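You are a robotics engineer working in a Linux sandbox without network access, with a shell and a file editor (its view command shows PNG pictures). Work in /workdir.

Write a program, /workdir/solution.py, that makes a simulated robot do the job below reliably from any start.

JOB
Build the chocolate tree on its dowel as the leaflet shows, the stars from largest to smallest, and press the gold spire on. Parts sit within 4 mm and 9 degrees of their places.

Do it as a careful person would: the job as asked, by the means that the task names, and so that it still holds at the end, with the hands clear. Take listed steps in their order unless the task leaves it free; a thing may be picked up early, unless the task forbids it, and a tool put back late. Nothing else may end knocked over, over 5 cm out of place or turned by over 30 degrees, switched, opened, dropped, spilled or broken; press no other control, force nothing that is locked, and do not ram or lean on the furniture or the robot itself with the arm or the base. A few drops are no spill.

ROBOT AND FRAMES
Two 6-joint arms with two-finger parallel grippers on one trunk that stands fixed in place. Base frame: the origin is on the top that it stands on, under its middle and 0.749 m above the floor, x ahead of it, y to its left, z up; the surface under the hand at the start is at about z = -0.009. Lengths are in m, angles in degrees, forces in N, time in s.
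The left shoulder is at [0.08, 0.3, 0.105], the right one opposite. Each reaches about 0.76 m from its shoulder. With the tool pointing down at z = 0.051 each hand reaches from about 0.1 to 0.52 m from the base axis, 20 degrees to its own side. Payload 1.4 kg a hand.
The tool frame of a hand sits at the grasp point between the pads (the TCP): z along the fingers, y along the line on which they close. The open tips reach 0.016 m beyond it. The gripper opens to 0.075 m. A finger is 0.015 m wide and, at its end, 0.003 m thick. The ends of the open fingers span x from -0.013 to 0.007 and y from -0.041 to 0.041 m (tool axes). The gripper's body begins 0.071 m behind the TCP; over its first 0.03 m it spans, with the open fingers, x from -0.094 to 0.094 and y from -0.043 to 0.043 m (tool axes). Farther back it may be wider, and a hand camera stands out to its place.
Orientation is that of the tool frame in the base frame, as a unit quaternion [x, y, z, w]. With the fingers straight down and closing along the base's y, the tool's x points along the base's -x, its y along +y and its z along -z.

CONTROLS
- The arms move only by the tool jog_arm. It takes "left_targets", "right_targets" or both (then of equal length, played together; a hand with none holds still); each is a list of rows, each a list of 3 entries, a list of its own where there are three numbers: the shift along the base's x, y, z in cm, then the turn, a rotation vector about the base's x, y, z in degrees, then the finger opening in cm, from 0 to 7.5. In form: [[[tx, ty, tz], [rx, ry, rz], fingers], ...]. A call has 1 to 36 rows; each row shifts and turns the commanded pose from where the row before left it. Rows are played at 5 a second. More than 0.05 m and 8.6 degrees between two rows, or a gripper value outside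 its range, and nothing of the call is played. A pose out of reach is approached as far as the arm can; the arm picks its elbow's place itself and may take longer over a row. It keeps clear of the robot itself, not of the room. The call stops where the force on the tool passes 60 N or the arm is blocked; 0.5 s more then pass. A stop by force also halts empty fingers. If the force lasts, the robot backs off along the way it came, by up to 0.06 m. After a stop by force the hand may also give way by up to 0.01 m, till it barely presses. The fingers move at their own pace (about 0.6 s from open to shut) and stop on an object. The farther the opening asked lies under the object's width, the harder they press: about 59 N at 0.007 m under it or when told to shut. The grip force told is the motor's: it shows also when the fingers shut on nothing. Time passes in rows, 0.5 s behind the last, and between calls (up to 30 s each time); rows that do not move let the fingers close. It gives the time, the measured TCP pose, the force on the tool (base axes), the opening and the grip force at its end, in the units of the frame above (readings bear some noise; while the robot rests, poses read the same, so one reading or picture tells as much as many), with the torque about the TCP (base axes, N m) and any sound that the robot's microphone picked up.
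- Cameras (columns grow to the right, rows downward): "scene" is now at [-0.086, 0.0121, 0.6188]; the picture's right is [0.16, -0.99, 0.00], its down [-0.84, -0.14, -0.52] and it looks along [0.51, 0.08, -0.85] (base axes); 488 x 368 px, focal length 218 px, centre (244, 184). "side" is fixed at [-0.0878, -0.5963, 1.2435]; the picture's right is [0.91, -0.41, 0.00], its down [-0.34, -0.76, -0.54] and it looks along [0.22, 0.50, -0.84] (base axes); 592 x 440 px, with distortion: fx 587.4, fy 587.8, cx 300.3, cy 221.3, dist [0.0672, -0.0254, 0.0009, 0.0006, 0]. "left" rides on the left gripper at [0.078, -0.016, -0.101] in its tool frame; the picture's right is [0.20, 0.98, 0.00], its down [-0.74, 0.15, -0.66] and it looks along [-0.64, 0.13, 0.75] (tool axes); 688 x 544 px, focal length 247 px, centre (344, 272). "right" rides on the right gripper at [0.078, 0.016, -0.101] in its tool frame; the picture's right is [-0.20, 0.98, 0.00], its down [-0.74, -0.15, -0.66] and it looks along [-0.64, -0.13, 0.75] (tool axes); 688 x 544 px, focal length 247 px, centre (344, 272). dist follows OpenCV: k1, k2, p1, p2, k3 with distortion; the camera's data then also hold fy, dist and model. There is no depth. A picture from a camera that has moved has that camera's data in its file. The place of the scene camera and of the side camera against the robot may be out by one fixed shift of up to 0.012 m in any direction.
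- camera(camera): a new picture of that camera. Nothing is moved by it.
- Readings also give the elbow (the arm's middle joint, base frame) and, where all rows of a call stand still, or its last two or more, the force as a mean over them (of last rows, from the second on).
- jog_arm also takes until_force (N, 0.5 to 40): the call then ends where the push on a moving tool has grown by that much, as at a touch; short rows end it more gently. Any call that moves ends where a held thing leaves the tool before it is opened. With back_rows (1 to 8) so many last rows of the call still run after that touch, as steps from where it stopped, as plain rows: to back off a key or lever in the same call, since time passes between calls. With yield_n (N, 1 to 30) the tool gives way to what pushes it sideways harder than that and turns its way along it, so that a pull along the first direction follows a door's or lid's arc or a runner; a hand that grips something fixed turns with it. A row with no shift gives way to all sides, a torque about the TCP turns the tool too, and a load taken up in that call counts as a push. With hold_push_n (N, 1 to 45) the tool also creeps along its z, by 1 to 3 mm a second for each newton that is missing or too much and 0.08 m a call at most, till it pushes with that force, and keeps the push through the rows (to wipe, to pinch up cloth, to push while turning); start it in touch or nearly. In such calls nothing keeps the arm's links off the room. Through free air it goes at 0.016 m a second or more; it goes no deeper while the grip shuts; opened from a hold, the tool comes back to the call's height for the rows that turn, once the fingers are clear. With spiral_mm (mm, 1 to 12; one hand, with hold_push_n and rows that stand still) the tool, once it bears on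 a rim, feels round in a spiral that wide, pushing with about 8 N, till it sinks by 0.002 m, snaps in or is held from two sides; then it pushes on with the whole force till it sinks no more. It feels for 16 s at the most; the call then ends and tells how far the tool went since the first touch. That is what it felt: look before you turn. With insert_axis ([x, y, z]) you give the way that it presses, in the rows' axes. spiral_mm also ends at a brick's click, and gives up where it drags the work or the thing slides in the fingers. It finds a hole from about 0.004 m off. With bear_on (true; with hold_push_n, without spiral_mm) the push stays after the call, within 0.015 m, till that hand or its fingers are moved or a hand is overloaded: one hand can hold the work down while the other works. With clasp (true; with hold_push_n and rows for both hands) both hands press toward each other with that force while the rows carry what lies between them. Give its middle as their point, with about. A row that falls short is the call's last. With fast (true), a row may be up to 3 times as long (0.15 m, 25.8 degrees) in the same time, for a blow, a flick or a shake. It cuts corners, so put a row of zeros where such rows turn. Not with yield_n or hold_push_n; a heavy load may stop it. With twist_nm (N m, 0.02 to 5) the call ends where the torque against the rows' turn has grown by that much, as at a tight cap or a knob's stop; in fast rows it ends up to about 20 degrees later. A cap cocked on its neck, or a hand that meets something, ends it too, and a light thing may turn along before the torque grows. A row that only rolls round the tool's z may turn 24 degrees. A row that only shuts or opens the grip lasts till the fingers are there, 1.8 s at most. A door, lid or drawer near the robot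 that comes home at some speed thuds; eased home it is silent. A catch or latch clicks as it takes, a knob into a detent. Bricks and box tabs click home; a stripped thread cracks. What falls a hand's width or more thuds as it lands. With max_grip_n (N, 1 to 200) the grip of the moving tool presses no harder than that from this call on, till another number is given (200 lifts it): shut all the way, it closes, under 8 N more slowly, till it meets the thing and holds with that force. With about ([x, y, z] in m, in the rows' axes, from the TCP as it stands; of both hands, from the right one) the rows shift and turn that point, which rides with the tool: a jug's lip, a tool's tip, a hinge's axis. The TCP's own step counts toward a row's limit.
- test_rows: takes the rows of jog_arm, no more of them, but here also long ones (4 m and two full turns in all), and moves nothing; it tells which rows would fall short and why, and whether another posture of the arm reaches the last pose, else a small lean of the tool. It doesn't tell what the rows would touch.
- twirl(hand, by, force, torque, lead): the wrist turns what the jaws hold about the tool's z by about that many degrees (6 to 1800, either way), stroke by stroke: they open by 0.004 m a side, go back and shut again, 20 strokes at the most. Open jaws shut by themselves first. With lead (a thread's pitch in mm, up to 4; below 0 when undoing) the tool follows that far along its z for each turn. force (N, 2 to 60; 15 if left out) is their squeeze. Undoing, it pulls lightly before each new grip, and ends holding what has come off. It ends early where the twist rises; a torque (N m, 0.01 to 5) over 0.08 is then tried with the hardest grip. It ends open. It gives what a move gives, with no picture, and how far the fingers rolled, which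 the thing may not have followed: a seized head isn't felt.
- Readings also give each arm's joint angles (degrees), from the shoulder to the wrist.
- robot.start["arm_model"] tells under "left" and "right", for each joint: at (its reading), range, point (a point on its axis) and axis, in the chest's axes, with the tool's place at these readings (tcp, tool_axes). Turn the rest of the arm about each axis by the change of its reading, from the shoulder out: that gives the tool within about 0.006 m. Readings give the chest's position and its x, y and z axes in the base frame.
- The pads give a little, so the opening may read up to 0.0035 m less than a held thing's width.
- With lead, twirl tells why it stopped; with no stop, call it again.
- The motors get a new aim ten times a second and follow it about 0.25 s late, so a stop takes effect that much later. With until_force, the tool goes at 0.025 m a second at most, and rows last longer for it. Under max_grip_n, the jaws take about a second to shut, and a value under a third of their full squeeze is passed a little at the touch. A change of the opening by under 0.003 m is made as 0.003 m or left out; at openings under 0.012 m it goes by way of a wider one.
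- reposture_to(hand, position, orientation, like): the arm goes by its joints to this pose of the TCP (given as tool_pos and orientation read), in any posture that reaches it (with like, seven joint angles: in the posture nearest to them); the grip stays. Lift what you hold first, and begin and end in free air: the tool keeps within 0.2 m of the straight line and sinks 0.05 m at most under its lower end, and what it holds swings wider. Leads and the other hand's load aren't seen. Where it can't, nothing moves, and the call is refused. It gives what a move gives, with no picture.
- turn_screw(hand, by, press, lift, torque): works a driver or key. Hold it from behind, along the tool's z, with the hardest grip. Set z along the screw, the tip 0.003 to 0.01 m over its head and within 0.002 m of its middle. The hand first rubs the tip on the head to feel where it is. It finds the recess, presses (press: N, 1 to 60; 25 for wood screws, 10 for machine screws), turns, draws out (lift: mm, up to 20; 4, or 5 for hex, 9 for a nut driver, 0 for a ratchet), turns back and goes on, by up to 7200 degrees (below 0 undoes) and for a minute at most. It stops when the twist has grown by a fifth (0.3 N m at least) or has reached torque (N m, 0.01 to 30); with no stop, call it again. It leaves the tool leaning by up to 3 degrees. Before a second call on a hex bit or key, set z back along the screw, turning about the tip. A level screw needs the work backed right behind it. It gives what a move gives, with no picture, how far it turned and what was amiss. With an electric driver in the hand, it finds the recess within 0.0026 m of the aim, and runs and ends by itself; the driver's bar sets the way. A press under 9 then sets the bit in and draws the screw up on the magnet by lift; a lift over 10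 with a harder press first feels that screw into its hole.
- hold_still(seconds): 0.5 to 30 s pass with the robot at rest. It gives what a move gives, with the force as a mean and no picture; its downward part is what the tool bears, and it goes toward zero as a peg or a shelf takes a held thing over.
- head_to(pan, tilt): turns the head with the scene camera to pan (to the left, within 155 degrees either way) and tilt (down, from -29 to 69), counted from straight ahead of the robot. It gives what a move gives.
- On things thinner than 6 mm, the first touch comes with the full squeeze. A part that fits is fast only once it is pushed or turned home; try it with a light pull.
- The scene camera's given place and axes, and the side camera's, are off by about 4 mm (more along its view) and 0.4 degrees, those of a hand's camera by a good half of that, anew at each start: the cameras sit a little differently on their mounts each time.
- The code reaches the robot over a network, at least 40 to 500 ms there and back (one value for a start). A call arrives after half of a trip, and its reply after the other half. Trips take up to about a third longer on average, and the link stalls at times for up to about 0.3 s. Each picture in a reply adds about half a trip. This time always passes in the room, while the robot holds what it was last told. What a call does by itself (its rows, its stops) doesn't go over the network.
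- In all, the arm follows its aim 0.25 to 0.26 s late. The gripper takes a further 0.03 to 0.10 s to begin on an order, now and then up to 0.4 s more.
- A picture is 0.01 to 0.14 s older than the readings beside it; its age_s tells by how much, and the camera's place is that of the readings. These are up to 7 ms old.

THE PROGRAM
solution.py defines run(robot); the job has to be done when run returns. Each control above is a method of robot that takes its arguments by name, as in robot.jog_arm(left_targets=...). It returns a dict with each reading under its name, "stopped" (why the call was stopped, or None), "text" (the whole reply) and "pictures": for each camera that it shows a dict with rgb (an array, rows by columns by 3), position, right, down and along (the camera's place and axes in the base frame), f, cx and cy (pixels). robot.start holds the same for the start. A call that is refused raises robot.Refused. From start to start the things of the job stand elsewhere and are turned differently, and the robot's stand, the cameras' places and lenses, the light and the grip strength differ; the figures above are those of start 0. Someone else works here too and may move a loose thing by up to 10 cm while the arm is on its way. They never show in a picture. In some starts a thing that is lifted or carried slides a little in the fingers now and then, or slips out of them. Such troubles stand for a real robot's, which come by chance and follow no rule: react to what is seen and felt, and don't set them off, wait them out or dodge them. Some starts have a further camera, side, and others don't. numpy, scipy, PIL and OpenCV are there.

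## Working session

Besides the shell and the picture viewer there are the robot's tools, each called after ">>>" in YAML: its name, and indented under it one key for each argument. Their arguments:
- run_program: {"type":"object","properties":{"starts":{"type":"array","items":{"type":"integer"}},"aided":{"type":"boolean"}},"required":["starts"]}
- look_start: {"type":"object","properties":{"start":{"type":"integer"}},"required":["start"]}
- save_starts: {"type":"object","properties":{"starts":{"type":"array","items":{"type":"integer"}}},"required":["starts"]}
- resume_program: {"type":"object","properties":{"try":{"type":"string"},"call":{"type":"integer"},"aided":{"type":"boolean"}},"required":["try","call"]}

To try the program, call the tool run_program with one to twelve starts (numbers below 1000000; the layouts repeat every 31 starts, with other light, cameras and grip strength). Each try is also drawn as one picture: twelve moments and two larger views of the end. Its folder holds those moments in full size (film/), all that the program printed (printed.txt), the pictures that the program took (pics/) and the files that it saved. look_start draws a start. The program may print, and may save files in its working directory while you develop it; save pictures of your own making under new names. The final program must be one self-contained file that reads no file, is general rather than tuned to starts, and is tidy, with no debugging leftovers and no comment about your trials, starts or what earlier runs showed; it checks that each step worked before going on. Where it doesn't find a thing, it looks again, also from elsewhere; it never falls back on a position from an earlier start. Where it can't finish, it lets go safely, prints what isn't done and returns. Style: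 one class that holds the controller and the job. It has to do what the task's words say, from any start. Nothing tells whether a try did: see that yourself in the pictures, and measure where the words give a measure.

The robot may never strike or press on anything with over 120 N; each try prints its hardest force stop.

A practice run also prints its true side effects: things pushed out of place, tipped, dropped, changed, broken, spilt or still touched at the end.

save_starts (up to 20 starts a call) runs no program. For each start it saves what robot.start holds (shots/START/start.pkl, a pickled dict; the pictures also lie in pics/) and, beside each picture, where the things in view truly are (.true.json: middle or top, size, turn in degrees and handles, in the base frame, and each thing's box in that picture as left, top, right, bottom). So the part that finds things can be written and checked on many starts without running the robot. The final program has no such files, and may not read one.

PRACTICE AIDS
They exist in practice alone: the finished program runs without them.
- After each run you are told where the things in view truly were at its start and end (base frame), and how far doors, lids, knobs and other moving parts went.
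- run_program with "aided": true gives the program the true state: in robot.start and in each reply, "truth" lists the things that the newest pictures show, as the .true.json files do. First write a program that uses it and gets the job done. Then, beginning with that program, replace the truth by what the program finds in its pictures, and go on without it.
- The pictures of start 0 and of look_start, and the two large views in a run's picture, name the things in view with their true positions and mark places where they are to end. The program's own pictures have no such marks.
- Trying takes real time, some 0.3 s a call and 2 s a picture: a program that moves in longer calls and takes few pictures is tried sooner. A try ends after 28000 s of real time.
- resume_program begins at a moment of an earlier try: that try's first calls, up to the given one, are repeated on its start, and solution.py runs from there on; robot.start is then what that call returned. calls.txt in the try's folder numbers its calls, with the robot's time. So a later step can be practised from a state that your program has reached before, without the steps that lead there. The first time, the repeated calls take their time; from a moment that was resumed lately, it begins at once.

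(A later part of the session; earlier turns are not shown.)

```bash
cd /workdir; cat src/b_mind.py
```

```text
class ChocolateTree:
    """The controller and the job."""

    CELL = 2 * MM
    GRID = vec(*np.meshgrid(np.arange(-0.06, 0.78, CELL), np.arange(-0.75, 0.75, CELL), indexing="ij"), 0)

    def __init__(self, robot):
        self.robot = robot
        self.rng = np.random.default_rng(1)
        self.state, self.cov = np.zeros(0), np.zeros((0, 0))
        self.table = self.unknowns([7 * MM], -4 * MM)
        self.head_shift = self.unknowns([5 * MM] * 3)
        self.head_mount = self.unknowns([3 * MM, 3 * MM, 5 * MM] + [0.4 * DEG] * 3)
        self.head_drift = self.unknowns([0.5 * MM] * 3 + [0.06 * DEG] * 3)
        self.arms = {name: self.new_arm(name, side) for name, side in (("left", 1), ("right", -1))}
        self.foot, self.leaflet = self.new_thing("foot"), self.new_thing("leaflet")
        self.parts = [self.new_thing(name) for name in ORDER]
        self.things = [self.foot, self.leaflet] + self.parts
        self.stack, self.snapped, self.head = [], False, None
        self.stand = [box((-58, 58), (-58, 58), (-20, 50)),
                      convex([vec(x + dx, y, z) for x, z in ((0, 0), (-0.14, 0.45))
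                              for dx in (-0.025, 0.025) for y in (-0.025, 0.025)])]
        self.plates = [box((18, 102), (y - 103, y + 103), (-20, 16)) for y in (-300, 300)]
        self.spots = self.GRID[::10, ::10].reshape(-1, 3)
        reach = np.min([norm((self.spots - arm_base(side))[:, :2]) for side in (1, -1)], 0)
        self.prospect = np.clip((0.72 - reach) / 0.15, 0, 1) * np.clip((0.7 - abs(self.spots[:, 1])) / 0.15, 0, 1)
        self.prospect *= self.spots[:, 0] > 0
        self.interest = self.prospect.copy()
        self.territory = [vec(x, y, 0) for x in (0.0, 0.45) for y in (-0.4, 0.4)]
        self.note(robot.start)

    # ------------------------------------------------------------ the filter

    def unknowns(self, sigmas, means=0.0):
        """Adds values to the filter; gives their slots."""
        slots = slice(len(self.state), len(self.state) + len(sigmas))
        self.state = np.r_[self.state, np.zeros(len(sigmas)) + means]
        self.cov = np.pad(self.cov, (0, len(sigmas)))
        self.cov[slots, slots] = np.diag(np.square(sigmas))
        return Record(at=slots, sigmas=np.array(sigmas))

    def new_arm(self, name, side):
        start = self.robot.start
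        read = frame(start[name + "_tool_pos"], Rotation.from_quat(start[name + "_orientation"]).as_matrix())
        q = arm_joints(side, read)
        return Record(
            name=name, side=side, q=q, aim=q, slack=np.zeros(6), opening=MAX_GAP, views=[], load=None,
            camera=inverse(read) @ picture_pose(start["pictures"][name]),
            base=self.unknowns([6 * MM, 5 * MM, 4 * MM, 0.3 * DEG, 0.4 * DEG, 0], [8 * MM, 0, 0, 0, -0.8 * DEG, 0]),
            zero=self.unknowns(np.array([1, 0.8, 1.2, 2, 2.5, 3]) * DEG, np.array([0, 0, 0, 1, 0, 0]) * DEG),
            sag=self.unknowns(np.array([0, 0.04, 0.08, 0.2, 0.3, 0.05]) * DEG,
                              np.array([0, 0.04, 0.03, 0.3, -0.4, 0]) * DEG),
            play=self.unknowns(np.full(6, 0.025 * DEG), np.array([0.13, 0.02, 0, 0, 0.04, 0.05]) * DEG),
            drift=self.unknowns(np.array([0.06, 0.05, 0.06, 0.12, 0.12, 0.12]) * DEG),
            mount=self.unknowns([2.8 * MM] * 3 + [0.3 * DEG] * 3))

    def new_thing(self, name):
        """Its holder is None until it is found, then the table, an arm or the foot."""
        return Record(name=name, shape=SHAPES[name], error=self.unknowns(np.zeros(6)), holder=None,
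                      rest=np.eye(4), misses=0, sightings=0)

    def fade(self, values, kept):
        """Lets passing errors be drawn anew, but for a share that is kept."""
        self.state[values.at] *= kept
        self.cov[values.at] *= kept
        self.cov[:, values.at] *= kept
        self.cov[values.at, values.at] += np.diag(values.sigmas ** 2 * (1 - kept ** 2))

    def loosen(self, thing, sigmas):
        self.cov[thing.error.at, thing.error.at] += np.diag(np.square(sigmas))

    def assign(self, thing, holder, rest, sigmas):
        """Starts a thing afresh at a pose in its holder's frame."""
        thing.holder, thing.rest, thing.misses = holder, rest, 0
        self.fade(thing.error, 0)
        self.loosen(thing, sigmas)

    def linearise(self, pose_of):
        """A pose that depends on the state, and how its own step changes with the state."""
        poses = pose_of(self.state + np.vstack([0 * self.state, 1e-6 * np.eye(len(self.state))]))
        return poses[0], to_step(inverse(poses[0]) @ poses[1:]).T / 1e-6

    def absorb(self, slopes, info, pull, floor):
        """The Kalman update for a measured step, given in information form."""
        cross = self.cov @ slopes.T
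        gain = cross @ np.linalg.inv(np.eye(6) + info @ (slopes @ cross + floor))
        self.state += gain @ pull
        self.cov -= gain @ info @ cross.T
        self.cov = (self.cov + self.cov.T) / 2

    # ------------------------------------------------------------ where things truly are

    def mounting(self, arm, state):
        return frame(arm_base(arm.side)) @ to_pose(state[..., arm.base.at]) @ frame(-arm_base(arm.side))

    def joint_errors(self, arm, q, state):
        return (state[..., arm.zero.at] + state[..., arm.sag.at] * weight_torques(arm.side, q)
                - state[..., arm.play.at] * arm.slack + state[..., arm.drift.at])

    def tool(self, arm, state=None, q=None):
        """The true pose of a tool, now or at other joint readings."""
        state, q = self.state if state is None else state, arm.q if q is None else q
        return self.mounting(arm, state) @ arm_chain(arm.side, q + self.joint_errors(arm, q, state))[2]

    def solve(self, arm, tool):
        """The joint readings at which a tool truly has a pose."""
        q = arm_joints(arm.side, inverse(self.mounting(arm, self.state)) @ tool)
        return q - self.joint_errors(arm, q - self.state[arm.zero.at], self.state)

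    def level(self):
        return self.state[self.table.at][0]

    def held_pose(self, thing, state=None):
        """The pose of a thing in its holder's frame."""
        error = (self.state if state is None else state)[..., thing.error.at]
        return frame(thing.rest[:3, 3] + error[..., :3], turn(error[..., 3:]) @ thing.rest[:3, :3])

    def pose(self, thing, state=None):
        state = self.state if state is None else state
        if thing.holder is self.table:
            carrier = frame(state[..., self.table.at] * UP)
        elif thing.holder is self.foot:
            carrier = self.pose(self.foot, state)
        else:
            carrier = self.tool(thing.holder, state)
        return carrier @ self.held_pose(thing, state)

    def eye(self, view, state):
        if view.arm is None:
            error = state[..., self.head_mount.at] + state[..., self.head_drift.at]
            return frame(state[..., self.head_shift.at]) @ view.pose @ to_pose(error)
        return self.tool(view.arm, state) @ view.arm.camera @ to_pose(state[..., view.arm.mount.at])

    def known(self):
        return [thing for thing in self.things if thing.holder is not None]

    def link_balls(self, arm, q):
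        """Balls that fill an arm from its base to its wrist, and their radii."""
        points = arm_chain(arm.side, q + self.state[arm.zero.at])[0]
        stations = np.r_[0, np.linspace(1, 2, 7), np.linspace(2, 3, 7)[1:], 3.5, 4]
        blend = np.maximum(0, 1 - abs(stations[:, None] - np.arange(6)))
        radii = np.array([52, 48, 42, 42, 42, 42, 48, 52, 50, 42, 40, 40, 42, 45, 42, 40]) * MM
        return apply(self.mounting(arm, self.state), blend @ points), radii

    # ------------------------------------------------------------ seeing

    def note(self, reply):
        self.reply = reply
        self.snapped |= "heard: snap" in reply["text"]
        for name, arm in self.arms.items():
            axes = Rotation.from_quat(reply[name + "_orientation"]).as_matrix()
            self.follow(arm, frame(reply[name + "_tool_pos"], axes))
            arm.gap = reply[name + "_finger_gap"]

    def follow(self, arm, read):
        q = arm_joints(arm.side, read)
        way = norm(q - arm.q)
        if way > 0.3 * DEG:
            self.fade(arm.drift, 0.9 * np.exp(-way / (30 * DEG)))
        arm.slack = np.clip(arm.slack + (q - arm.q) / (0.2 * DEG), -1, 1)
        arm.q = q

    def view_of(self, picture, arm):
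        pose = picture_pose(picture)
        if arm:
            self.follow(arm, pose @ inverse(arm.camera))
        else:
            self.fade(self.head_drift, 0)
        raw = picture["rgb"].astype(np.float32)
        image = cv2.GaussianBlur(raw, (0, 0), 0.7)
        view = Record(arm=arm, pose=pose, image=image, focal=picture["f"], size=np.array(raw.shape[1::-1]),
                      centre=np.array([picture["cx"], picture["cy"]]) - 0.5, fits={},
                      fine_field=edge_field(image, 5), field=edge_field(cv2.GaussianBlur(raw, (0, 0), 1.2), 7))
        if arm:
            uv = np.stack(np.meshgrid(*[np.arange(2, n, 4) for n in view.size]), -1)
            rays = vec(*np.moveaxis((uv - view.centre) / view.focal, -1, 0), 1).reshape(-1, 3)
            camera = arm.camera @ to_pose(self.state[arm.mount.at])
            hand = screened(self.hand(arm).pieces, apply(camera, rays), camera[:3, 3], 2 * MM)
            view.field *= cv2.resize(1 - hand.reshape(uv.shape[:2]).astype(np.float32), view.size)[..., None]
        view.wide_field = cv2.GaussianBlur(view.field, (0, 0), 1.5)
        return view

    @staticmethod
    def hand(arm):
        return gripper(round(arm.gap / MM * 5) / 5)

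    def occlusion(self, view, state, but=None):
        """A test for points in the camera's frame: does the robot or a known thing hide them?"""
        eye = self.eye(view, state)
        solids = [(t.shape.pieces, self.pose(t, state)) for t in self.known() if t is not but]
        solids += [(self.hand(arm).pieces, self.tool(arm, state)) for arm in self.arms.values()]
        solids = [(pieces, inverse(pose) @ eye) for pieces, pose in solids + [(self.stand + self.plates, np.eye(4))]]
        centres, radii = map(np.concatenate, zip(*[self.link_balls(a, a.q) for a in self.arms.values()]))

        def hidden(points):
            hit = passes_within(apply(eye, points), eye[:3, 3], centres, radii).any(1)
            for pieces, local in solids:
                grow = min(2 * norm(local[:3, 3]) / view.focal, 5 * MM)
                hit |= screened(pieces, apply(local, points), local[:3, 3], grow)
            return hit

        return hidden

    def match(self, view, thing, slack=np.zeros(6)):
        """Fits a thing where the filter expects it, with more slack in its pose if so asked."""
        pose, slopes = self.linearise(lambda x: inverse(self.eye(view, x)) @ self.pose(thing, x))
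        own = slopes[:, thing.error.at] * slack
        spread = slopes @ self.cov @ slopes.T + own @ own.T
        hidden = self.occlusion(view, self.state, thing)
        outline = trace(view, thing.shape, pose, hidden)
        if len(outline.uv) < 8:
            return None
        step = sweep(view, outline, pose, spread, self.rng)
        guess = self.state + self.cov @ slopes.T @ np.linalg.solve(spread + 1e-10 * np.eye(6), step)
        fit = fit_outline(view, thing.shape, pose, spread, step, self.occlusion(view, guess, thing))
        if fit:
            fit.slopes, fit.slack = slopes, slack
            fit.doubt = np.sqrt(((outline.slopes @ spread) * outline.slopes).sum(1).mean()) * pose[2, 3] / view.focal
        return fit

    def accept(self, view, thing, fit):
        self.loosen(thing, fit.slack)
        bent = np.repeat([0.05 * MM + 0.06 * norm(fit.step[:3]), 0.03 * DEG + 0.06 * norm(fit.step[3:])], 3)
        self.absorb(fit.slopes, fit.info, fit.pull, np.diag(bent ** 2))
        thing.misses, thing.sightings = 0, thing.sightings + 1
        view.fits[id(thing)] = fit

    def track(self, view, thing):
        """Updates the filter with a thing in a picture, or counts a miss; gives the share that should show."""
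        fit = self.match(view, thing)
        if fit is None or fit.doubt > 8 * MM and thing.shape.radius < 25 * MM:
            return 0
        shown = fit.outline.shown
        needed = 0.5 + 2 / len(fit.outline.uv) + min(0.1, 15 * fit.doubt) + 0.1 * (1 - shown)
        if fit.quality > needed and fit.surprise < 25:
            self.accept(view, thing, fit)
        elif fit.doubt < 4 * MM and shown > 0.4 and len(fit.outline.uv) > 13:
            loose = self.match(view, thing, self.leeway(thing))
            if loose and loose.quality > max(needed + 0.1, fit.quality + 0.1 * (fit.surprise < 25)):
                self.accept(view, thing, loose)
            elif fit.quality < 0.4 and shown > 0.6:
                thing.misses += 1
        return shown

    def leeway(self, thing):
        """How far a thing may have shifted unnoticed: on the table, on the dowel or in the fingers."""
        if thing.holder is self.table:
            return looseness(5 * MM, 6 * DEG, 0, 0)
        if thing.holder is self.foot:
            return looseness(0.3 * MM, 8 * DEG, MM, DEG)
        return np.array([2.5 * MM, 0.5 * MM, 2.5 * MM, 2 * DEG, 6 * DEG, 2 * DEG])

    def calibrate_mount(self, view):
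        """Fits the open fingers, which tells how the hand camera sits."""
        arm = view.arm
        pose, slopes = self.linearise(lambda x: inverse(arm.camera @ to_pose(x[..., arm.mount.at])))
        shape = solid(self.hand(arm).edges, [])
        spread = slopes @ self.cov @ slopes.T
        field = edge_field(cv2.GaussianBlur(view.image, (0, 0), 1.0), 7)
        bare = Record(**{**vars(view), "field": field, "wide_field": cv2.GaussianBlur(field, (0, 0), 1.5)})
        fit = fit_outline(view, shape, pose, spread, sweep(bare, trace(view, shape, pose), pose, spread, self.rng))
        if fit and fit.quality > 0.6:
            self.absorb(slopes, fit.info, fit.pull, np.diag([0.4 * MM] * 3 + [0.2 * DEG] * 3) ** 2)

    def study(self, view):
        """Follows every known thing in a picture, those most easily told apart first."""
        eye = self.eye(view, self.state)

        def prominence(thing):
            way = middle(thing.name, self.pose(thing)) - eye[:3, 3]
            return min(thing.shape.radius, 0.05) / norm(way) * (0.3 + abs(way[2]) / norm(way))

        order = sorted(self.known(), key=prominence, reverse=True)
        if not self.calibrated(view.arm):
            order.sort(key=lambda thing: thing is not self.foot)
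        for thing in order:
            if thing is not self.leaflet and prominence(thing) * view.focal > 3:
                self.track(view, thing)
        for part in self.parts:
            if part.holder is self.table and part.misses > min(part.sightings - 1, 1):
                self.forget(part)
        if any(id(part) in view.fits for part in self.stack):
            self.foot.misses = 0

    def suspect(self, place, reach):
        """Draws the search to the table round a place."""
        away = norm((self.spots - place)[:, :2])
        self.interest = np.maximum(self.interest, np.exp(-(away / reach) ** 2))

    def forget(self, part):
        """Gives a part up as lost, to be looked for around its last place first."""
        self.interest = np.maximum(self.interest, self.prospect * 0.05)
        self.suspect(self.pose(part)[:3, 3], 0.13)
        part.holder, part.sightings = None, 0

    def identify(self, view, place, radius, tint, hidden):
        """The best fitting kind of thing for a patch on the table: its merit, name and pose."""
        light, red, yellow = np.median(tint, 0)
        likely = {name: 0.45 < radius / (notch * MM) < 2.3 for name, (_, notch) in STARS.items()}
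        likely.update(trunk=light < -0.1 and 8 * MM < radius < 38 * MM,
                      ring=radius < 28 * MM and light > -0.3 and red + yellow < 0.45,
                      spire=radius < 36 * MM and np.percentile(tint[:, 2], 80) > 0.4)
        camera = inverse(self.eye(view, self.state)) @ frame(self.level() * UP)
        trials = []
        for name in filter(likely.get, likely):
            yaws = np.arange(0, 60, 12) if name in STARS else np.arange(0, 360, 15) if name == "spire" else [0]
            reach = 4 if name == "ring" else 7
            shifts = vec(*np.mgrid[-reach:reach + 1, -reach:reach + 1].reshape(2, -1), 0) * 3 * MM
            for yaw in yaws:
                pose = camera @ lying(name, place, yaw * DEG)
                outline = trace(view, SHAPES[name], pose, spacing=3.0)
                if len(outline.uv) > 5:
                    uv = pixels(view, apply(pose, outline.place) + (shifts @ camera[:3, :3].T)[:, None])
                    score = agreement(view.field, uv, outline.normals) @ outline.weight / outline.weight.sum()
                    trials.append((score.max(), name, lying(name, place + shifts[score.argmax()], yaw * DEG)))
        best = (0, None, None)
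        for score, name, rest in sorted(trials, key=lambda trial: -trial[0])[:6]:
            if score < 0.25:
                break
            ways = np.kron(np.eye(2), rest[:3, :3].T) * looseness(2 * MM, 4 * DEG, MM, 0)
            shape, pose, spread = SHAPES[name], camera @ rest, ways @ ways.T
            step = sweep(view, trace(view, shape, pose), pose, spread, self.rng, 600)
            fit = fit_outline(view, shape, pose, spread, step, hidden)
            if fit and fit.outline.shown > 0.6:
                rest = rest @ to_pose(fit.step)
                merit = fit.quality - 0.3 * np.average(np.minimum(abs(fit.miss), 1), weights=fit.outline.weight)
                if merit - 0.1 * (name in STARS) > best[0]:
                    rest = lying(name, middle(name, rest) * [1, 1, 0], yaw_of(name, rest))
                    best = (merit - 0.1 * (name in STARS), name, rest)
        return best

    def discover(self, view):
        """Looks over the table in a picture for the things that aren't known."""
        eye = self.eye(view, self.state)
        cells = apply(inverse(eye), self.GRID + (self.level() + 8 * MM) * UP)
        uv, far = pixels(view, cells), norm(cells)
        steep = eye[2, 3] / far
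        valid = in_picture(view, uv) & (steep > 0.42) & (cells[..., 2] > 0.03) & (far < 4.6 * MM * view.focal)
        hidden = self.occlusion(view, self.state)
        free = valid[::2, ::2].copy()
        free[free] = ~hidden(cells[::2, ::2][free])
        valid &= np.kron(free, np.ones((2, 2), bool))[:len(valid), :valid.shape[1]]
        if valid[::8, ::8].sum() < 20:
            return
        plain = ndimage.minimum_filter(valid, 15) & (far < 1.8 * MM * view.focal) & (steep > 0.55)
        self.interest[plain[::10, ::10].ravel()] *= 0.25
        tint = tint_map(view, uv, valid)
        finds = []
        for (i, j), radius in blobs(tint, valid):
            patch = tint[max(i - 4, 0):i + 5, max(j - 4, 0):j + 5].reshape(-1, 3)
            finds.append(self.identify(view, self.GRID[i, j], radius * self.CELL, patch, hidden))
        for merit, name, rest in sorted(finds, key=lambda find: -find[0]):
            part = next((t for t in self.parts if t.name == name and t.holder is None), None)
            if merit < 0.35 or part is None or not self.vacant(name, rest):
                continue
            self.assign(part, self.table, rest, looseness(6 * MM, 8 * DEG * (name in STARS or name == "spire")))
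            fit = self.match(view, part)
            if merit > 0.5 and fit and fit.quality > 0.55:
                self.accept(view, part, fit)
                self.territory.append(rest[:3, 3])
            else:
                part.holder = None
                self.suspect(rest[:3, 3], 0.03)

    def vacant(self, name, rest):
        """Whether no known part or foot lies where a thing would."""
        return all(norm((middle(name, rest) - middle(t.name, self.pose(t)))[:2])
                   > 0.55 * (SHAPES[name].radius + t.shape.radius)
                   for t in self.known() if t.holder is self.table and t is not self.leaflet)

    def locate(self, view, thing):
        """Searches a whole picture for the foot or the leaflet; if that fails, all stays as it was."""
        eye, old = self.eye(view, self.state), self.held_pose(thing)
        before = self.state.copy(), self.cov.copy(), dict(vars(thing))
        if thing is self.foot:
            places, turns = self.GRID[30:360:3, 100:-100:3].reshape(-1, 3), np.zeros(1)
            sigmas = looseness(6 * MM, 12 * DEG * (len(self.stack) > 1), 0, 0)
        else:
            places, turns = self.GRID[200::5, ::5].reshape(-1, 3), np.arange(-50, 51, 4) * DEG
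            sigmas = looseness(6 * MM, 2 * DEG, 0, 0)
        yaws = (heading_of(places - eye[:3, 3]) - np.pi / 2)[:, None] + turns
        rests = frame(places[:, None], turn(yaws[..., None] * UP)).reshape(-1, 4, 4)
        camera = inverse(eye) @ frame(self.level() * UP)
        scores = rank_poses(view, thing.shape, camera @ rests, vec(0, -0.45, 0.6))
        if thing.holder is not None:
            scores -= 0.2 * (norm(rests[:, :3, 3] - old[:3, 3]) > 0.14)
            rests[:, :3, :3] = old[:3, :3]
        fits = []
        for _ in range(8):
            rest = rests[scores.argmax()]
            scores[norm(rests[:, :3, 3] - rest[:3, 3]) < 20 * MM] = -1
            self.assign(thing, self.table, rest, sigmas)
            fit = self.match(view, thing)
            if fit and fit.outline.shown > 0.3:
                fits.append((fit.quality * (0.7 + 0.3 * fit.outline.shown), rest, fit))
        merit, rest, fit = max(fits, key=lambda f: f[0], default=(0, None, None))
        if merit > (0.62 if thing is self.foot else 0.55):
            thing.rest = rest
            self.accept(view, thing, fit)
        else:
            self.state, self.cov, fields = before
            vars(thing).update(fields)

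    def calibrated(self, arm, limit=0.7 * DEG):
        """Whether the direction of a hand camera is known to within a limit."""
        slopes = self.linearise(lambda x: self.eye(Record(arm=arm), x))[1][3:]
        return np.trace(slopes @ self.cov @ slopes.T) < limit ** 2
```

```bash
cd /workdir; cat src/c_move.py src/d_plan.py
```

```text
    def look(self, arm):
        """Takes and studies a picture of a hand camera."""
        view = self.view_of(self.robot.camera(camera=arm.name)["pictures"][arm.name], arm)
        if len(arm.views) < 3 and arm.gap > 60 * MM and arm.load is None:
            self.calibrate_mount(view)
        arm.views.append(arm.q)
        self.study(view)
        if self.foot.misses:
            self.glance(self.foot)
        if len(self.known()) < len(self.things) and self.calibrated(arm, 1.2 * DEG):
            self.discover(view)
        return view

    def glance(self, thing):
        """Looks for the foot or the leaflet with the head camera; tells whether it is seen."""
        view = self.view_of(self.robot.camera(camera="scene")["pictures"]["scene"], None)
        shown = 1 if thing.holder is None else self.track(view, thing)
        if id(thing) not in view.fits and (shown > 0.5 or thing.misses):
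            self.locate(view, thing)
        self.head = view.pose[:3, 3]
        return id(thing) in view.fits

    def overview(self, thing):
        """Turns the head until the foot or the leaflet is seen."""
        for pan, tilt in ((0, 52), (25, 42), (-25, 50), (10, 62), (45, 50), (0, 58)):
            if self.glance(thing):
                return
            self.note(self.robot.head_to(pan=pan, tilt=tilt))
        raise RuntimeError(f"the {thing.name} can't be found")

    # ------------------------------------------------------------ keeping clear

    def other(self, arm):
        return next(a for a in self.arms.values() if a is not arm)

    def balls(self, arm, q, opening, load=None):
        """Balls round an arm's links, hand and load, for a batch of joint readings."""
        local = gripper(round(opening / MM)).balls
        if load is not None:
            rim = load.shape.edges[::len(load.shape.edges) // 50, :3]
            local = np.r_[local, np.c_[apply(self.held_pose(load), rim), np.full(len(rim), 2 * MM)]]
        links, radii = self.link_balls(arm, q)
        return np.concatenate([links, apply(self.tool(arm, q=q), local[:, :3])], -2), np.r_[radii, local[:, 3]]

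    def clearance(self, arm, q, opening, load=None, but=(), table=True, far=0.06):
        """The room round an arm at each of a batch of joint readings, up to far."""
        centres, radii = self.balls(arm, q, opening, load)
        body, body_radii = centres[:, :5], radii[:5]
        centres, radii = centres[:, 6:], radii[6:]
        room = np.full(centres.shape[:2], far)
        if table:
            room = np.minimum(room, centres[..., 2] - radii - self.level())
        fence = ConvexHull(np.array(self.territory)[:, :2]).equations
        room = np.minimum(room, 0.15 - (centres[..., :2] @ fence[:, :2].T + fence[:, 2]).max(-1) - radii)
        solids = [(t.shape.pieces, self.pose(t), 12 * MM * (t is self.leaflet)) for t in self.known()
                  if t is not load and not any(t is b for b in but)]
        for pieces, pose, doubt in solids + [(self.stand, np.eye(4), 6 * MM), (self.plates, np.eye(4), 6 * MM)]:
            local = apply(inverse(pose), centres)
            for piece in pieces:
                near = norm(local - piece.centre) < piece.radius + radii + far
                depth = (local[near] @ piece.planes[:, :3].T + piece.planes[:, 3]).max(-1)
                depth -= doubt + np.broadcast_to(radii, near.shape)[near]
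                if pieces is self.plates:
                    # Their place is known only roughly, and a part may lie right beside them.
                    depth = np.maximum(depth, 4 * MM + depth / 8)
                room[near] = np.minimum(room[near], depth)
        own = norm(centres[:, 10:, None] - body[:, None]) - radii[10:, None] - body_radii
        mate = self.other(arm)
        others, other_radii = self.balls(mate, mate.q, mate.opening)
        bulky = other_radii > 8 * MM
        across = np.sqrt(np.maximum((centres ** 2).sum(-1)[..., None] - 2 * centres @ others[bulky].T
                                    + (others[bulky] ** 2).sum(-1), 0)) - radii[:, None] - other_radii[bulky]
        return np.min([room.min(1), own.min((1, 2)) - 5 * MM, across.min((1, 2)) - 20 * MM], 0)

    def vias(self, arm, ends, wildness, count=200):
        """Random joint readings between two others, raised and drawn in, the nearest to both first."""
        rng = self.rng
        blend = np.clip(rng.uniform(-0.5, 1.5, (count, 1)), 0, 1)
        tools = self.tool(arm, q=ends[0] + blend * (ends[1] - ends[0]))
        inward = (arm_base(arm.side) - tools[:, :3, 3]) * [1, 1, 0]
        places = tools[:, :3, 3] + inward * rng.uniform(-0.3 * wildness, 0.65, (count, 1))
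        places[:, 2] = np.minimum(places[:, 2] + rng.uniform(-0.1, 0.3, count), 0.33 + 0.1 * wildness)
        spin, tip = wildness * rng.normal(size=(2, count, 1)) * 0.5
        vias = self.solve(arm, frame(places, turn(spin * UP) @ tools[:, :3, :3] @ turn(tip * vec(0, 1, 0))))
        vias[:, 0] += wildness * rng.normal(size=count) * 0.3
        vias = vias[(joint_room(vias) > 4 * DEG) & (abs(vias[:, 4] - np.pi / 2) < 65 * DEG)]
        return vias[np.argsort(joint_distance(vias[:, None], ends).sum(1))]

    def route(self, arm, goal):
        """Joint readings to pass through on a clear way to a goal, found by growing a tree from each end."""
        ends = np.array([arm.q, goal])
        spare = self.clearance(arm, ends, arm.opening, arm.load) - 3 * MM

        def clear(q):
            needed = np.minimum((spare + 0.08 * joint_distance(q[:, None], ends)).min(1), margin)
            return self.clearance(arm, q, arm.opening, arm.load, far=margin + 0.03) >= needed

        def advance(a, b):
            """How far a straight way is clear, and whether that is all of it."""
            way = np.linspace(a, b, int(joint_distance(a, b) / (12 * MM)) + 3)
            blocked = np.flatnonzero(~clear(way))
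            return (way[max(blocked[0] - 2, 0)], False) if len(blocked) else (b, True)

        def grow(tree, via):
            """Adds a branch towards a via; a tree holds the whole way to each of its nodes."""
            branch = min(tree, key=lambda way: joint_distance(way[-1], via))
            node, there = advance(branch[-1], via)
            tree.append(branch + [node])
            return there

        trees = [[ends[0]]], [[ends[1]]]
        for wildness, margin in ((0.3, 24 * MM), (0.7, 22 * MM), (1, 17 * MM), (1, 13 * MM), (1.3, 10 * MM)):
            margin += 16 * MM * (len(arm.views) < 4)
            vias = np.r_[ends[1:], self.vias(arm, ends, wildness)]
            for k, via in enumerate(vias[clear(vias)][:50]):
                first, second = trees[::1 if k % 2 == 0 else -1]
                grow(first, via)
                if grow(second, first[-1][-1]):
                    path, stops = trees[0][-1] + trees[1][-1][-2::-1], [0]
                    while stops[-1] < len(path) - 1:
                        stops.append(next(i for i in range(len(path) - 1, 0, -1)
                                          if i == stops[-1] + 1 or advance(path[stops[-1]], path[i])[1]))
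                    return np.array(path)[stops[1:]]
        raise RuntimeError(f"no clear way for the {arm.name} arm")

    # ------------------------------------------------------------ moving

    def rows(self, arm, aims):
        poses = arm_chain(arm.side, np.vstack([arm.aim, aims]))[2]
        shifts = np.diff(poses[:, :3, 3], axis=0) * 100
        turns = turn_vector(poses[1:, :3, :3] @ np.swapaxes(poses[:-1, :3, :3], 1, 2)) / DEG
        return [[s.tolist(), t.tolist(), min(arm.opening * 100, 7.5)] for s, t in zip(shifts, turns)]

    def drive(self, arm, aims, **options):
        """Plays joint aims as rows; raises if the arm is stopped or loses its load."""
        for chunk in np.array_split(aims, (len(aims) - 1) // 36 + 1):
            reply = self.robot.jog_arm(**{arm.name + "_targets": self.rows(arm, chunk)}, **options)
            self.note(reply)
            trouble = reply["stopped"] or ("out of reach" in reply["text"] and "a pose was out of reach")
            arm.aim = arm.q if trouble else chunk[-1]
            if arm.load is not None and arm.opening == 0 and arm.gap < arm.held_gap - 8 * MM:
                name = arm.load.name
                self.forget(arm.load)
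                arm.load = None
                raise RuntimeError(f"the {name} slipped out of the fingers")
            if trouble:
                raise RuntimeError(f"the {arm.name} arm was stopped: {trouble}")

    def paced(self, arm, start, goal, stride):
        """Joint aims from a start to a goal, eased in and out, the tool going a stride a row at most."""
        poses = arm_chain(arm.side, np.linspace(start, goal, 21))[2]
        steps = to_step(inverse(poses[:-1]) @ poses[1:])
        count = int(32 * max(norm(steps[:, :3]).max() / stride, norm(steps[:, 3:]).max() / (8 * DEG))) + 1
        return start + np.outer(eased(count), goal - start)

    def travel(self, arm, tool):
        """Takes a tool to a pose by a clear way."""
        goal = self.solve(arm, tool)
        if joint_room(goal) < DEG:
            raise RuntimeError(f"a pose is out of the {arm.name} arm's reach")
        stops = np.vstack([arm.aim, self.route(arm, goal)])
        legs = []
        for a, b in zip(stops, stops[1:]):
            room = self.clearance(arm, np.linspace(a, b, 12)[2:-2], arm.opening, arm.load).min()
            legs.append(self.paced(arm, a, b, np.clip(1.3 * room, 15 * MM, 32 * MM if arm.load else 45 * MM)))
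        aims = np.vstack([np.vstack([leg, leg[-1]]) for leg in legs])
        trial = self.rows(arm, aims[::-(len(aims) // 36 + 1)][::-1])
        if "fall short" in self.robot.test_rows(**{arm.name + "_targets": trial})["text"]:
            raise RuntimeError(f"the {arm.name} arm can't follow its way")
        self.drive(arm, aims)

    def glide(self, arm, tool, stride=15 * MM):
        """Takes a tool straight to a pose nearby, keeping the lead that its aim has."""
        start = self.tool(arm)
        step = to_step(inverse(start) @ tool)
        count = int(1.6 * max(norm(step[:3]) / stride, norm(step[3:]) / (5 * DEG))) + 1
        way = self.solve(arm, start @ to_pose(np.outer(eased(count), step)))
        if joint_room(way).min() < min(0, joint_room(arm.q)):
            raise RuntimeError(f"a pose is out of the {arm.name} arm's reach")
        aims = way + np.clip(arm.aim - arm.q, -1.5 * DEG, 1.5 * DEG)
        self.drive(arm, np.vstack([aims, aims[-1]]))

    def settle(self, arm, tool, tolerance=0.6 * MM, point=np.zeros(3), tries=5):
        """Corrects the aim by the readings until a point of the tool rests where it should."""
        target = apply(tool, point[None])[0]
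        for _ in range(tries):
            now = self.tool(arm)
            askew = norm(to_step(inverse(now) @ tool)[3:]) > 0.7 * DEG
            if norm(apply(now, point[None])[0] - target) < tolerance and not askew:
                return
            axes = (tool if askew else now)[:3, :3]
            change = self.solve(arm, frame(target - axes @ point, axes)) - arm.q
            self.drive(arm, [arm.aim + 0.75 * np.clip(change, -2 * DEG, 2 * DEG)])

    def fingers(self, arm, opening, **options):
        arm.opening = min(opening, MAX_GAP)
        self.drive(arm, [arm.aim] * 2, **options)

    def park(self, arm):
        """Folds an arm back over its own side, away from the tree."""
        headings = arm.side * np.array([15, 35, 55, -5]) * DEG
        tools = frame(arm_base(arm.side) * [1, 1, 0] + 0.2 * bearing(headings) + 0.29 * UP,
                      attitude(headings, 45 * DEG))
        tool = tools[np.minimum(norm((tools[:, :3, 3] - self.dowel(0))[:, :2]), 0.25).argmax()]
        if norm(self.tool(arm)[:3, 3] - tool[:3, 3]) > 30 * MM:
            self.travel(arm, tool)

    def park_both(self):
        for arm in self.arms.values():
            self.park(arm)

    # ------------------------------------------------------------ looking round

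    def viewpoints(self, arm, targets, distances, tilts=(-10, 40), count=900):
        """Random clear tool poses whose camera has one of the targets in the open part of its picture."""
        rng = self.rng
        targets = targets[rng.integers(len(targets), size=count)]
        headings = heading_of(targets - arm_base(arm.side)) + rng.normal(size=count) * 40 * DEG
        axes = attitude(headings, rng.uniform(*tilts, count) * DEG) @ arm.camera[:3, :3]
        rays = vec(rng.uniform(-0.6, 0.6, count), rng.uniform(-0.75, -0.25, count), 1)
        rays *= (rng.uniform(*distances, count) / norm(rays))[:, None]
        tools = frame(targets - (axes @ rays[..., None])[..., 0], axes) @ inverse(arm.camera)
        q = self.solve(arm, tools)
        fine = np.flatnonzero((joint_room(q) > 8 * DEG) & (tools[:, 2, 3] > 0.11))[:250]
        fine = fine[self.clearance(arm, q[fine], arm.opening, arm.load) > 50 * MM] if len(fine) else fine
        return tools[fine], q[fine]

    @staticmethod
    def in_sight(arm, tools, points, farthest):
        """For each tool pose and point, whether the hand camera would see it past the gripper."""
        seen = apply(inverse(tools @ arm.camera), points)
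        u, v = np.moveaxis(seen[..., :2] / np.maximum(seen[..., 2:], MM), -1, 0)
        return (abs(u) < 1.25) & (abs(v) < 1) & ((v < -0.2) | (abs(u) > 0.8)) & (norm(seen) < farthest)

    def visit(self, arm, tools, scores):
        """Goes to the best of some poses that can be reached; tells whether there was one."""
        for k in np.argsort(-scores)[:4]:
            try:
                self.travel(arm, tools[k])
                return True
            except RuntimeError:
                if norm(arm.aim - arm.q) == 0:
                    self.park(arm)
        return False

    def survey_options(self, arm):
        """Views for an arm, rated by the unsearched table and the landmarks they show, and by novelty."""
        chances = self.interest / self.interest.sum()
        marks = np.array([middle(t.name, self.pose(t)) for t in self.known() if t is not self.leaflet])
        targets = np.r_[self.spots[self.rng.choice(len(chances), 30, p=chances)], marks]
        tools, q = self.viewpoints(arm, targets if len(arm.views) > 1 else self.dowel(0.05)[None], (0.2, 0.38))
        eyes = (tools @ arm.camera)[:, None, :3, 3]
        shown = self.in_sight(arm, tools, self.spots, 0.44) & (eyes[..., 2] > 0.58 * norm(eyes - self.spots))
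        novelty = np.min([norm((q - past) * [0.5, 0.7, 0.7, 1, 1, 0.7]) for past in arm.views + [arm.q]], 0)
        scores = np.sqrt(self.in_sight(arm, tools, marks, 0.4).sum(1)) * (0.3 + np.minimum(novelty, 1))
        if len(self.known()) < len(self.things):
            scores = 0.3 * scores + 6 * (shown @ chances) * (scores > 0 if len(arm.views) < 5 else 1)
        if len(arm.views) < 5:
            rim = self.dowel(FOOT_TOP) + self.foot.shape.radius * bearing(np.arange(8) * np.pi / 4)
            centres, radii = self.balls(arm, q, arm.opening)
            scores = scores * [0.3 ** passes_within(rim, self.head, c, radii).any(1).sum() for c in centres]
        return Record(arm=arm, tools=tools, scores=scores, shown=shown)

    def survey(self, options):
        """Takes a view. An arm that isn't calibrated yet goes by the foot, so that must not have been moved."""
        arm = options.arm
        if self.visit(arm, options.tools, options.scores):
            if self.calibrated(arm) or self.glance(self.foot) or len(arm.views) >= 5:
                self.interest[options.shown[options.scores.argmax()]] *= 0.4
                self.look(arm)

    def search(self, wanted, most=14):
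        """Looks over the table from ever new places until wanted() gives what it is after."""
        for _ in range(most):
            if wanted():
                break
            options = max(map(self.survey_options, self.arms.values()), key=lambda o: o.scores.max(initial=-1))
            self.park(self.other(options.arm))
            self.survey(options)
        return wanted()

    def inspect(self, arm, thing, tries=3):
        """Looks at a thing from new places; gives its fit once it is seen."""
        for _ in range(tries):
            if thing.holder is None:
                return None
            target = middle(thing.name, self.pose(thing))[None]
            tools, q = self.viewpoints(arm, target, (0.16, 0.3), (0, 60))
            down = (tools @ arm.camera)[:, :3, 3] - target
            scores = np.minimum(norm(q - arm.q), 0.6) - 2 * norm(down) - 2 * abs(down[:, 2] / norm(down) - 0.6)
            if self.visit(arm, tools, scores) and id(thing) in (view := self.look(arm)).fits:
                return view.fits[id(thing)]
        return None

    def watch(self, arm):
        """Sets the free arm's camera on the dowel's tip from the side; gives that arm if it could."""
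        mate, tip = self.other(arm), self.dowel(DOWEL_TOP)
        tools, q = self.viewpoints(mate, tip[None], (0.2, 0.42), (30, 75))
        sight = (tools @ mate.camera)[:, :3, 3] - tip
        tool = self.tool(arm)
        ahead = np.cross(tool[:3, 1], UP)
        scores = (norm(np.cross(sight, ahead)[:, 2:]) - 0.5 * abs(sight[:, 2]) + 0.2 * sight @ ahead) / norm(sight)
        scores -= 2 * norm(sight) + 0.1 * norm(q - mate.q)
        apart = norm((tools[:, :3, 3] - tip)[:, :2]) > 0.14
        return mate if self.visit(mate, tools[apart], scores[apart]) else None

    # ------------------------------------------------------------ planning

    def dowel(self, height):
        return self.pose(self.foot)[:3, 3] + height * UP

    def seat(self):
        """The height above the table at which the next part comes to rest."""
        return FOOT_TOP + sum(part.shape.height for part in self.stack)

    def due_yaw(self, name):
        """The yaw at which the next star has its tips over the notches of the one below."""
        yaws = np.array([yaw_of(t.name, self.pose(t)) for t in self.stack if t.name in STARS])
        if name not in STARS or not len(yaws):
            return None
        yaws = yaws + 30 * DEG * np.arange(len(yaws), 0, -1)
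        return yaws[-1] + wrap(yaws - yaws[-1], 60 * DEG).mean() / 2

    def burden(self, arm, tools, opening, but, offsets, least=2 * MM):
        """How awkward a batch of tool poses is, shifted by each offset; infinite where one can't be had."""
        q = np.array([self.solve(arm, moved(tools, offset)) for offset in offsets])
        spare = joint_room(q).min(0)
        cost = np.where(spare > 3 * DEG, np.maximum(0, 1 - spare / (18 * DEG)) ** 2 * 3, np.inf)
        cost += 0.3 * (q[0, :, 4] - np.pi / 2) ** 2 + 0.1 * q[0, :, 5] ** 2
        fine = np.isfinite(cost)
        if fine.any():
            room = self.clearance(arm, q[[0, -1]][:, fine].reshape(-1, 6), opening, None, but, False, 15 * MM)
            room = room.reshape(2, -1).min(0)
            cost[fine] += np.where(room > least, 3 * (1 - room / (15 * MM)) ** 2, np.inf)
        return cost

    def grips(self, part, pose, hover=HOVER):
        """Every way to take a part that lies at a pose, with its cost."""
        tilts = np.arange(-35, 51, 5) * DEG
        headings, tilts = (a.ravel() for a in np.meshgrid(grip_headings(part.name, pose), tilts))
        tools = grip_pose(part.name, pose, self.level(), headings, tilts)
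        helds = inverse(tools) @ pose
        skews = abs(helds[:, 1, 2])
        ways = []
        for arm in self.arms.values():
            costs = self.burden(arm, tools, open_width(part.name), [part], [0 * UP, hover * UP]) + 12 * skews
            costs += (np.minimum(tilts + 15 * DEG, 0) / (20 * DEG)) ** 2
            ways += [Record(arm=arm, heading=headings[k], tilt=tilts[k], held=helds[k], skew=skews[k],
                            hover=hover, cost=costs[k], spots=[]) for k in np.flatnonzero(np.isfinite(costs))]
        return ways

    def lowest(self, part, held):
        """How far down the dowel a part that is held so can be brought."""
        return DOWEL_TOP - 4 * MM if part.name == "spire" else max(self.seat(), DOWEL_TOP - headroom(held))

    def threading(self, arm, part, held):
        """The cost of threading a part that an arm holds so, and the best headings at the tip and below."""
        tilt, lowest = upright_tilt(held), self.lowest(part, held)
        fall = lowest - self.seat()
        if tilt < -5 * DEG or fall > (3 * MM if part.name in STARS else 75 * MM):
            return np.inf, 0, 0
        headings, yaw = np.arange(-180, 180, 10) * DEG, self.due_yaw(part.name)
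        if yaw is not None:
            headings += heading_of(np.cross(upright_pose(held, UP, 0.0, yaw)[:3, 1], UP))

        def costs(height, rise):
            return self.burden(arm, upright_pose(held, self.dowel(height), headings), grip_width(part.name),
                               [part, self.foot] + self.stack, [0 * UP, rise * UP], 8 * MM)

        top, way = costs(DOWEL_TOP - 7 * MM, APPROACH + 7 * MM), DOWEL_TOP - lowest
        middle_way, bottom = costs(lowest + way / 3, way / 3), costs(lowest, way / 3)
        ends = np.arange(0, 36, 1 if yaw is None else 6)[:, None]
        twists = np.array([0, -2, 2, -4, 4, -6, 6])[:1 if way < 20 * MM else None]
        total = (top[(ends + twists) % 36] + middle_way[(ends + twists // 2) % 36] / 2 + bottom[ends]) / 2.5
        total += abs(twists) * 0.3
        end, twist = np.unravel_index(total.argmin(), total.shape)
        comfort = (tilt - (85 if part.name == "spire" else 35) * DEG) / (25 * DEG)
        heading = headings[ends[end, 0]]
        return total.min() + (fall / 0.04) ** 2 + comfort ** 2, heading + twists[twist] * 10 * DEG, heading

    def direct(self, part, pose, known):
        """The cheapest way to take a part from a pose and thread it; known keeps threadings once worked out."""
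        best = Record(cost=np.inf)
        for way in self.grips(part, pose):
            if way.skew > 0.15:
                continue
            key = way.arm.name, round(upright_tilt(way.held) / DEG)
            if key not in known:
                known[key] = self.threading(way.arm, part, way.held)[0]
            way.cost += known[key]
            best = min(best, way, key=lambda w: w.cost)
        return best

    def free_spots(self, part):
        """Places between the things where a part can lie in the open, the roomiest in the middle first."""
        spots = self.spots[(abs(self.spots[:, 1]) < 0.42) & (abs(self.spots[:, 0] - 0.33) < 0.19)]
        room = np.full(len(spots), 0.06 + part.shape.radius)
        for thing in self.known():
            if thing is not part and thing.holder is self.table:
                local = apply(inverse(self.pose(thing)), spots + (self.level() + 8 * MM) * UP)
                for piece in thing.shape.pieces:
                    room = np.minimum(room, (local @ piece.planes[:, :3].T + piece.planes[:, 3]).max(1))
        room -= max(part.shape.radius, part.shape.height / 2)
        order = np.argsort(0.12 * norm(spots - [0.33, 0, 0]) - room + self.rng.uniform(0, 0.03, len(spots)))
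        return spots[order[room[order] > 15 * MM]]

    def relay(self, arm, part, held, spot, known):
        """The cost of putting a held part down on a spot to thread it from there, and the best heading."""
        headings = np.arange(-180, 180, 20) * DEG
        tools = resting_pose(part.name, held, spot + self.level() * UP, headings)
        costs = self.burden(arm, tools, open_width(part.name), [part], [0 * UP, HOVER * UP], 6 * MM)
        order = np.argsort(costs)[:1 if part.name in ("ring", "trunk") else 18:2]
        return min(((costs[k] / 2 + min(self.direct(part, tools[k] @ held, known).cost, 50), headings[k])
                    for k in order[np.isfinite(costs[order])]), default=(np.inf, 0))

    def plan(self, part):
        """How to get a part onto the dowel: a grip, with a spot to put it down first where that helps."""
        known = {}
        best = self.direct(part, self.pose(part), known)
        if best.cost < DETOUR + 1.5:
            return best
        grips = self.grips(part, self.pose(part))
        if min([way.cost for way in grips], default=np.inf) > 6:
            grips += self.grips(part, self.pose(part), 0.6 * HOVER)
        grips.sort(key=lambda way: way.cost + (way.tilt - 25 * DEG) ** 2)
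        for count, spot in enumerate(self.free_spots(part)[:60] if grips else []):
            if count > 10 and best.cost < 20:
                break
            way = grips[min(int(self.rng.exponential(count / 3)), len(grips) - 1)]
            cost = DETOUR + way.cost + self.relay(way.arm, part, way.held, spot, known)[0]
            if cost < best.cost:
                best = Record(**{**vars(way), "cost": cost, "spots": [spot]})
        if best.cost == np.inf:
            raise RuntimeError(f"no way was found to bring the {part.name} to the dowel")
        return best

    def pressing(self, tip):
        """The arm and heading for a push down on a place: the soft wrist should have a short lever."""
        headings = np.arange(0, 360, 3) * DEG
        tools = pressing_pose(tip, headings)
        ways = []
        for arm in self.arms.values():
            costs = self.burden(arm, tools, 0, self.stack[-1:], [0 * UP, APPROACH * UP], 8 * MM)
            q = self.solve(arm, tools)
            lead = PRESS * press_lead(arm.side, q)
            costs += (norm(lead) / (10 * DEG)) ** 2 + np.maximum(0, DEG - joint_room(q + lead)) / DEG
            costs += np.maximum(0, abs(q[:, 4] - np.pi / 2) - 77 * DEG) / DEG + self.rng.uniform(0, 0.3, len(costs))
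            ways.append((costs.min(), arm, headings[costs.argmin()]))
        cost, arm, heading = min(ways, key=lambda way: way[0])
        if cost == np.inf:
            raise RuntimeError("the top of the tree is out of reach")
        return arm, heading
```

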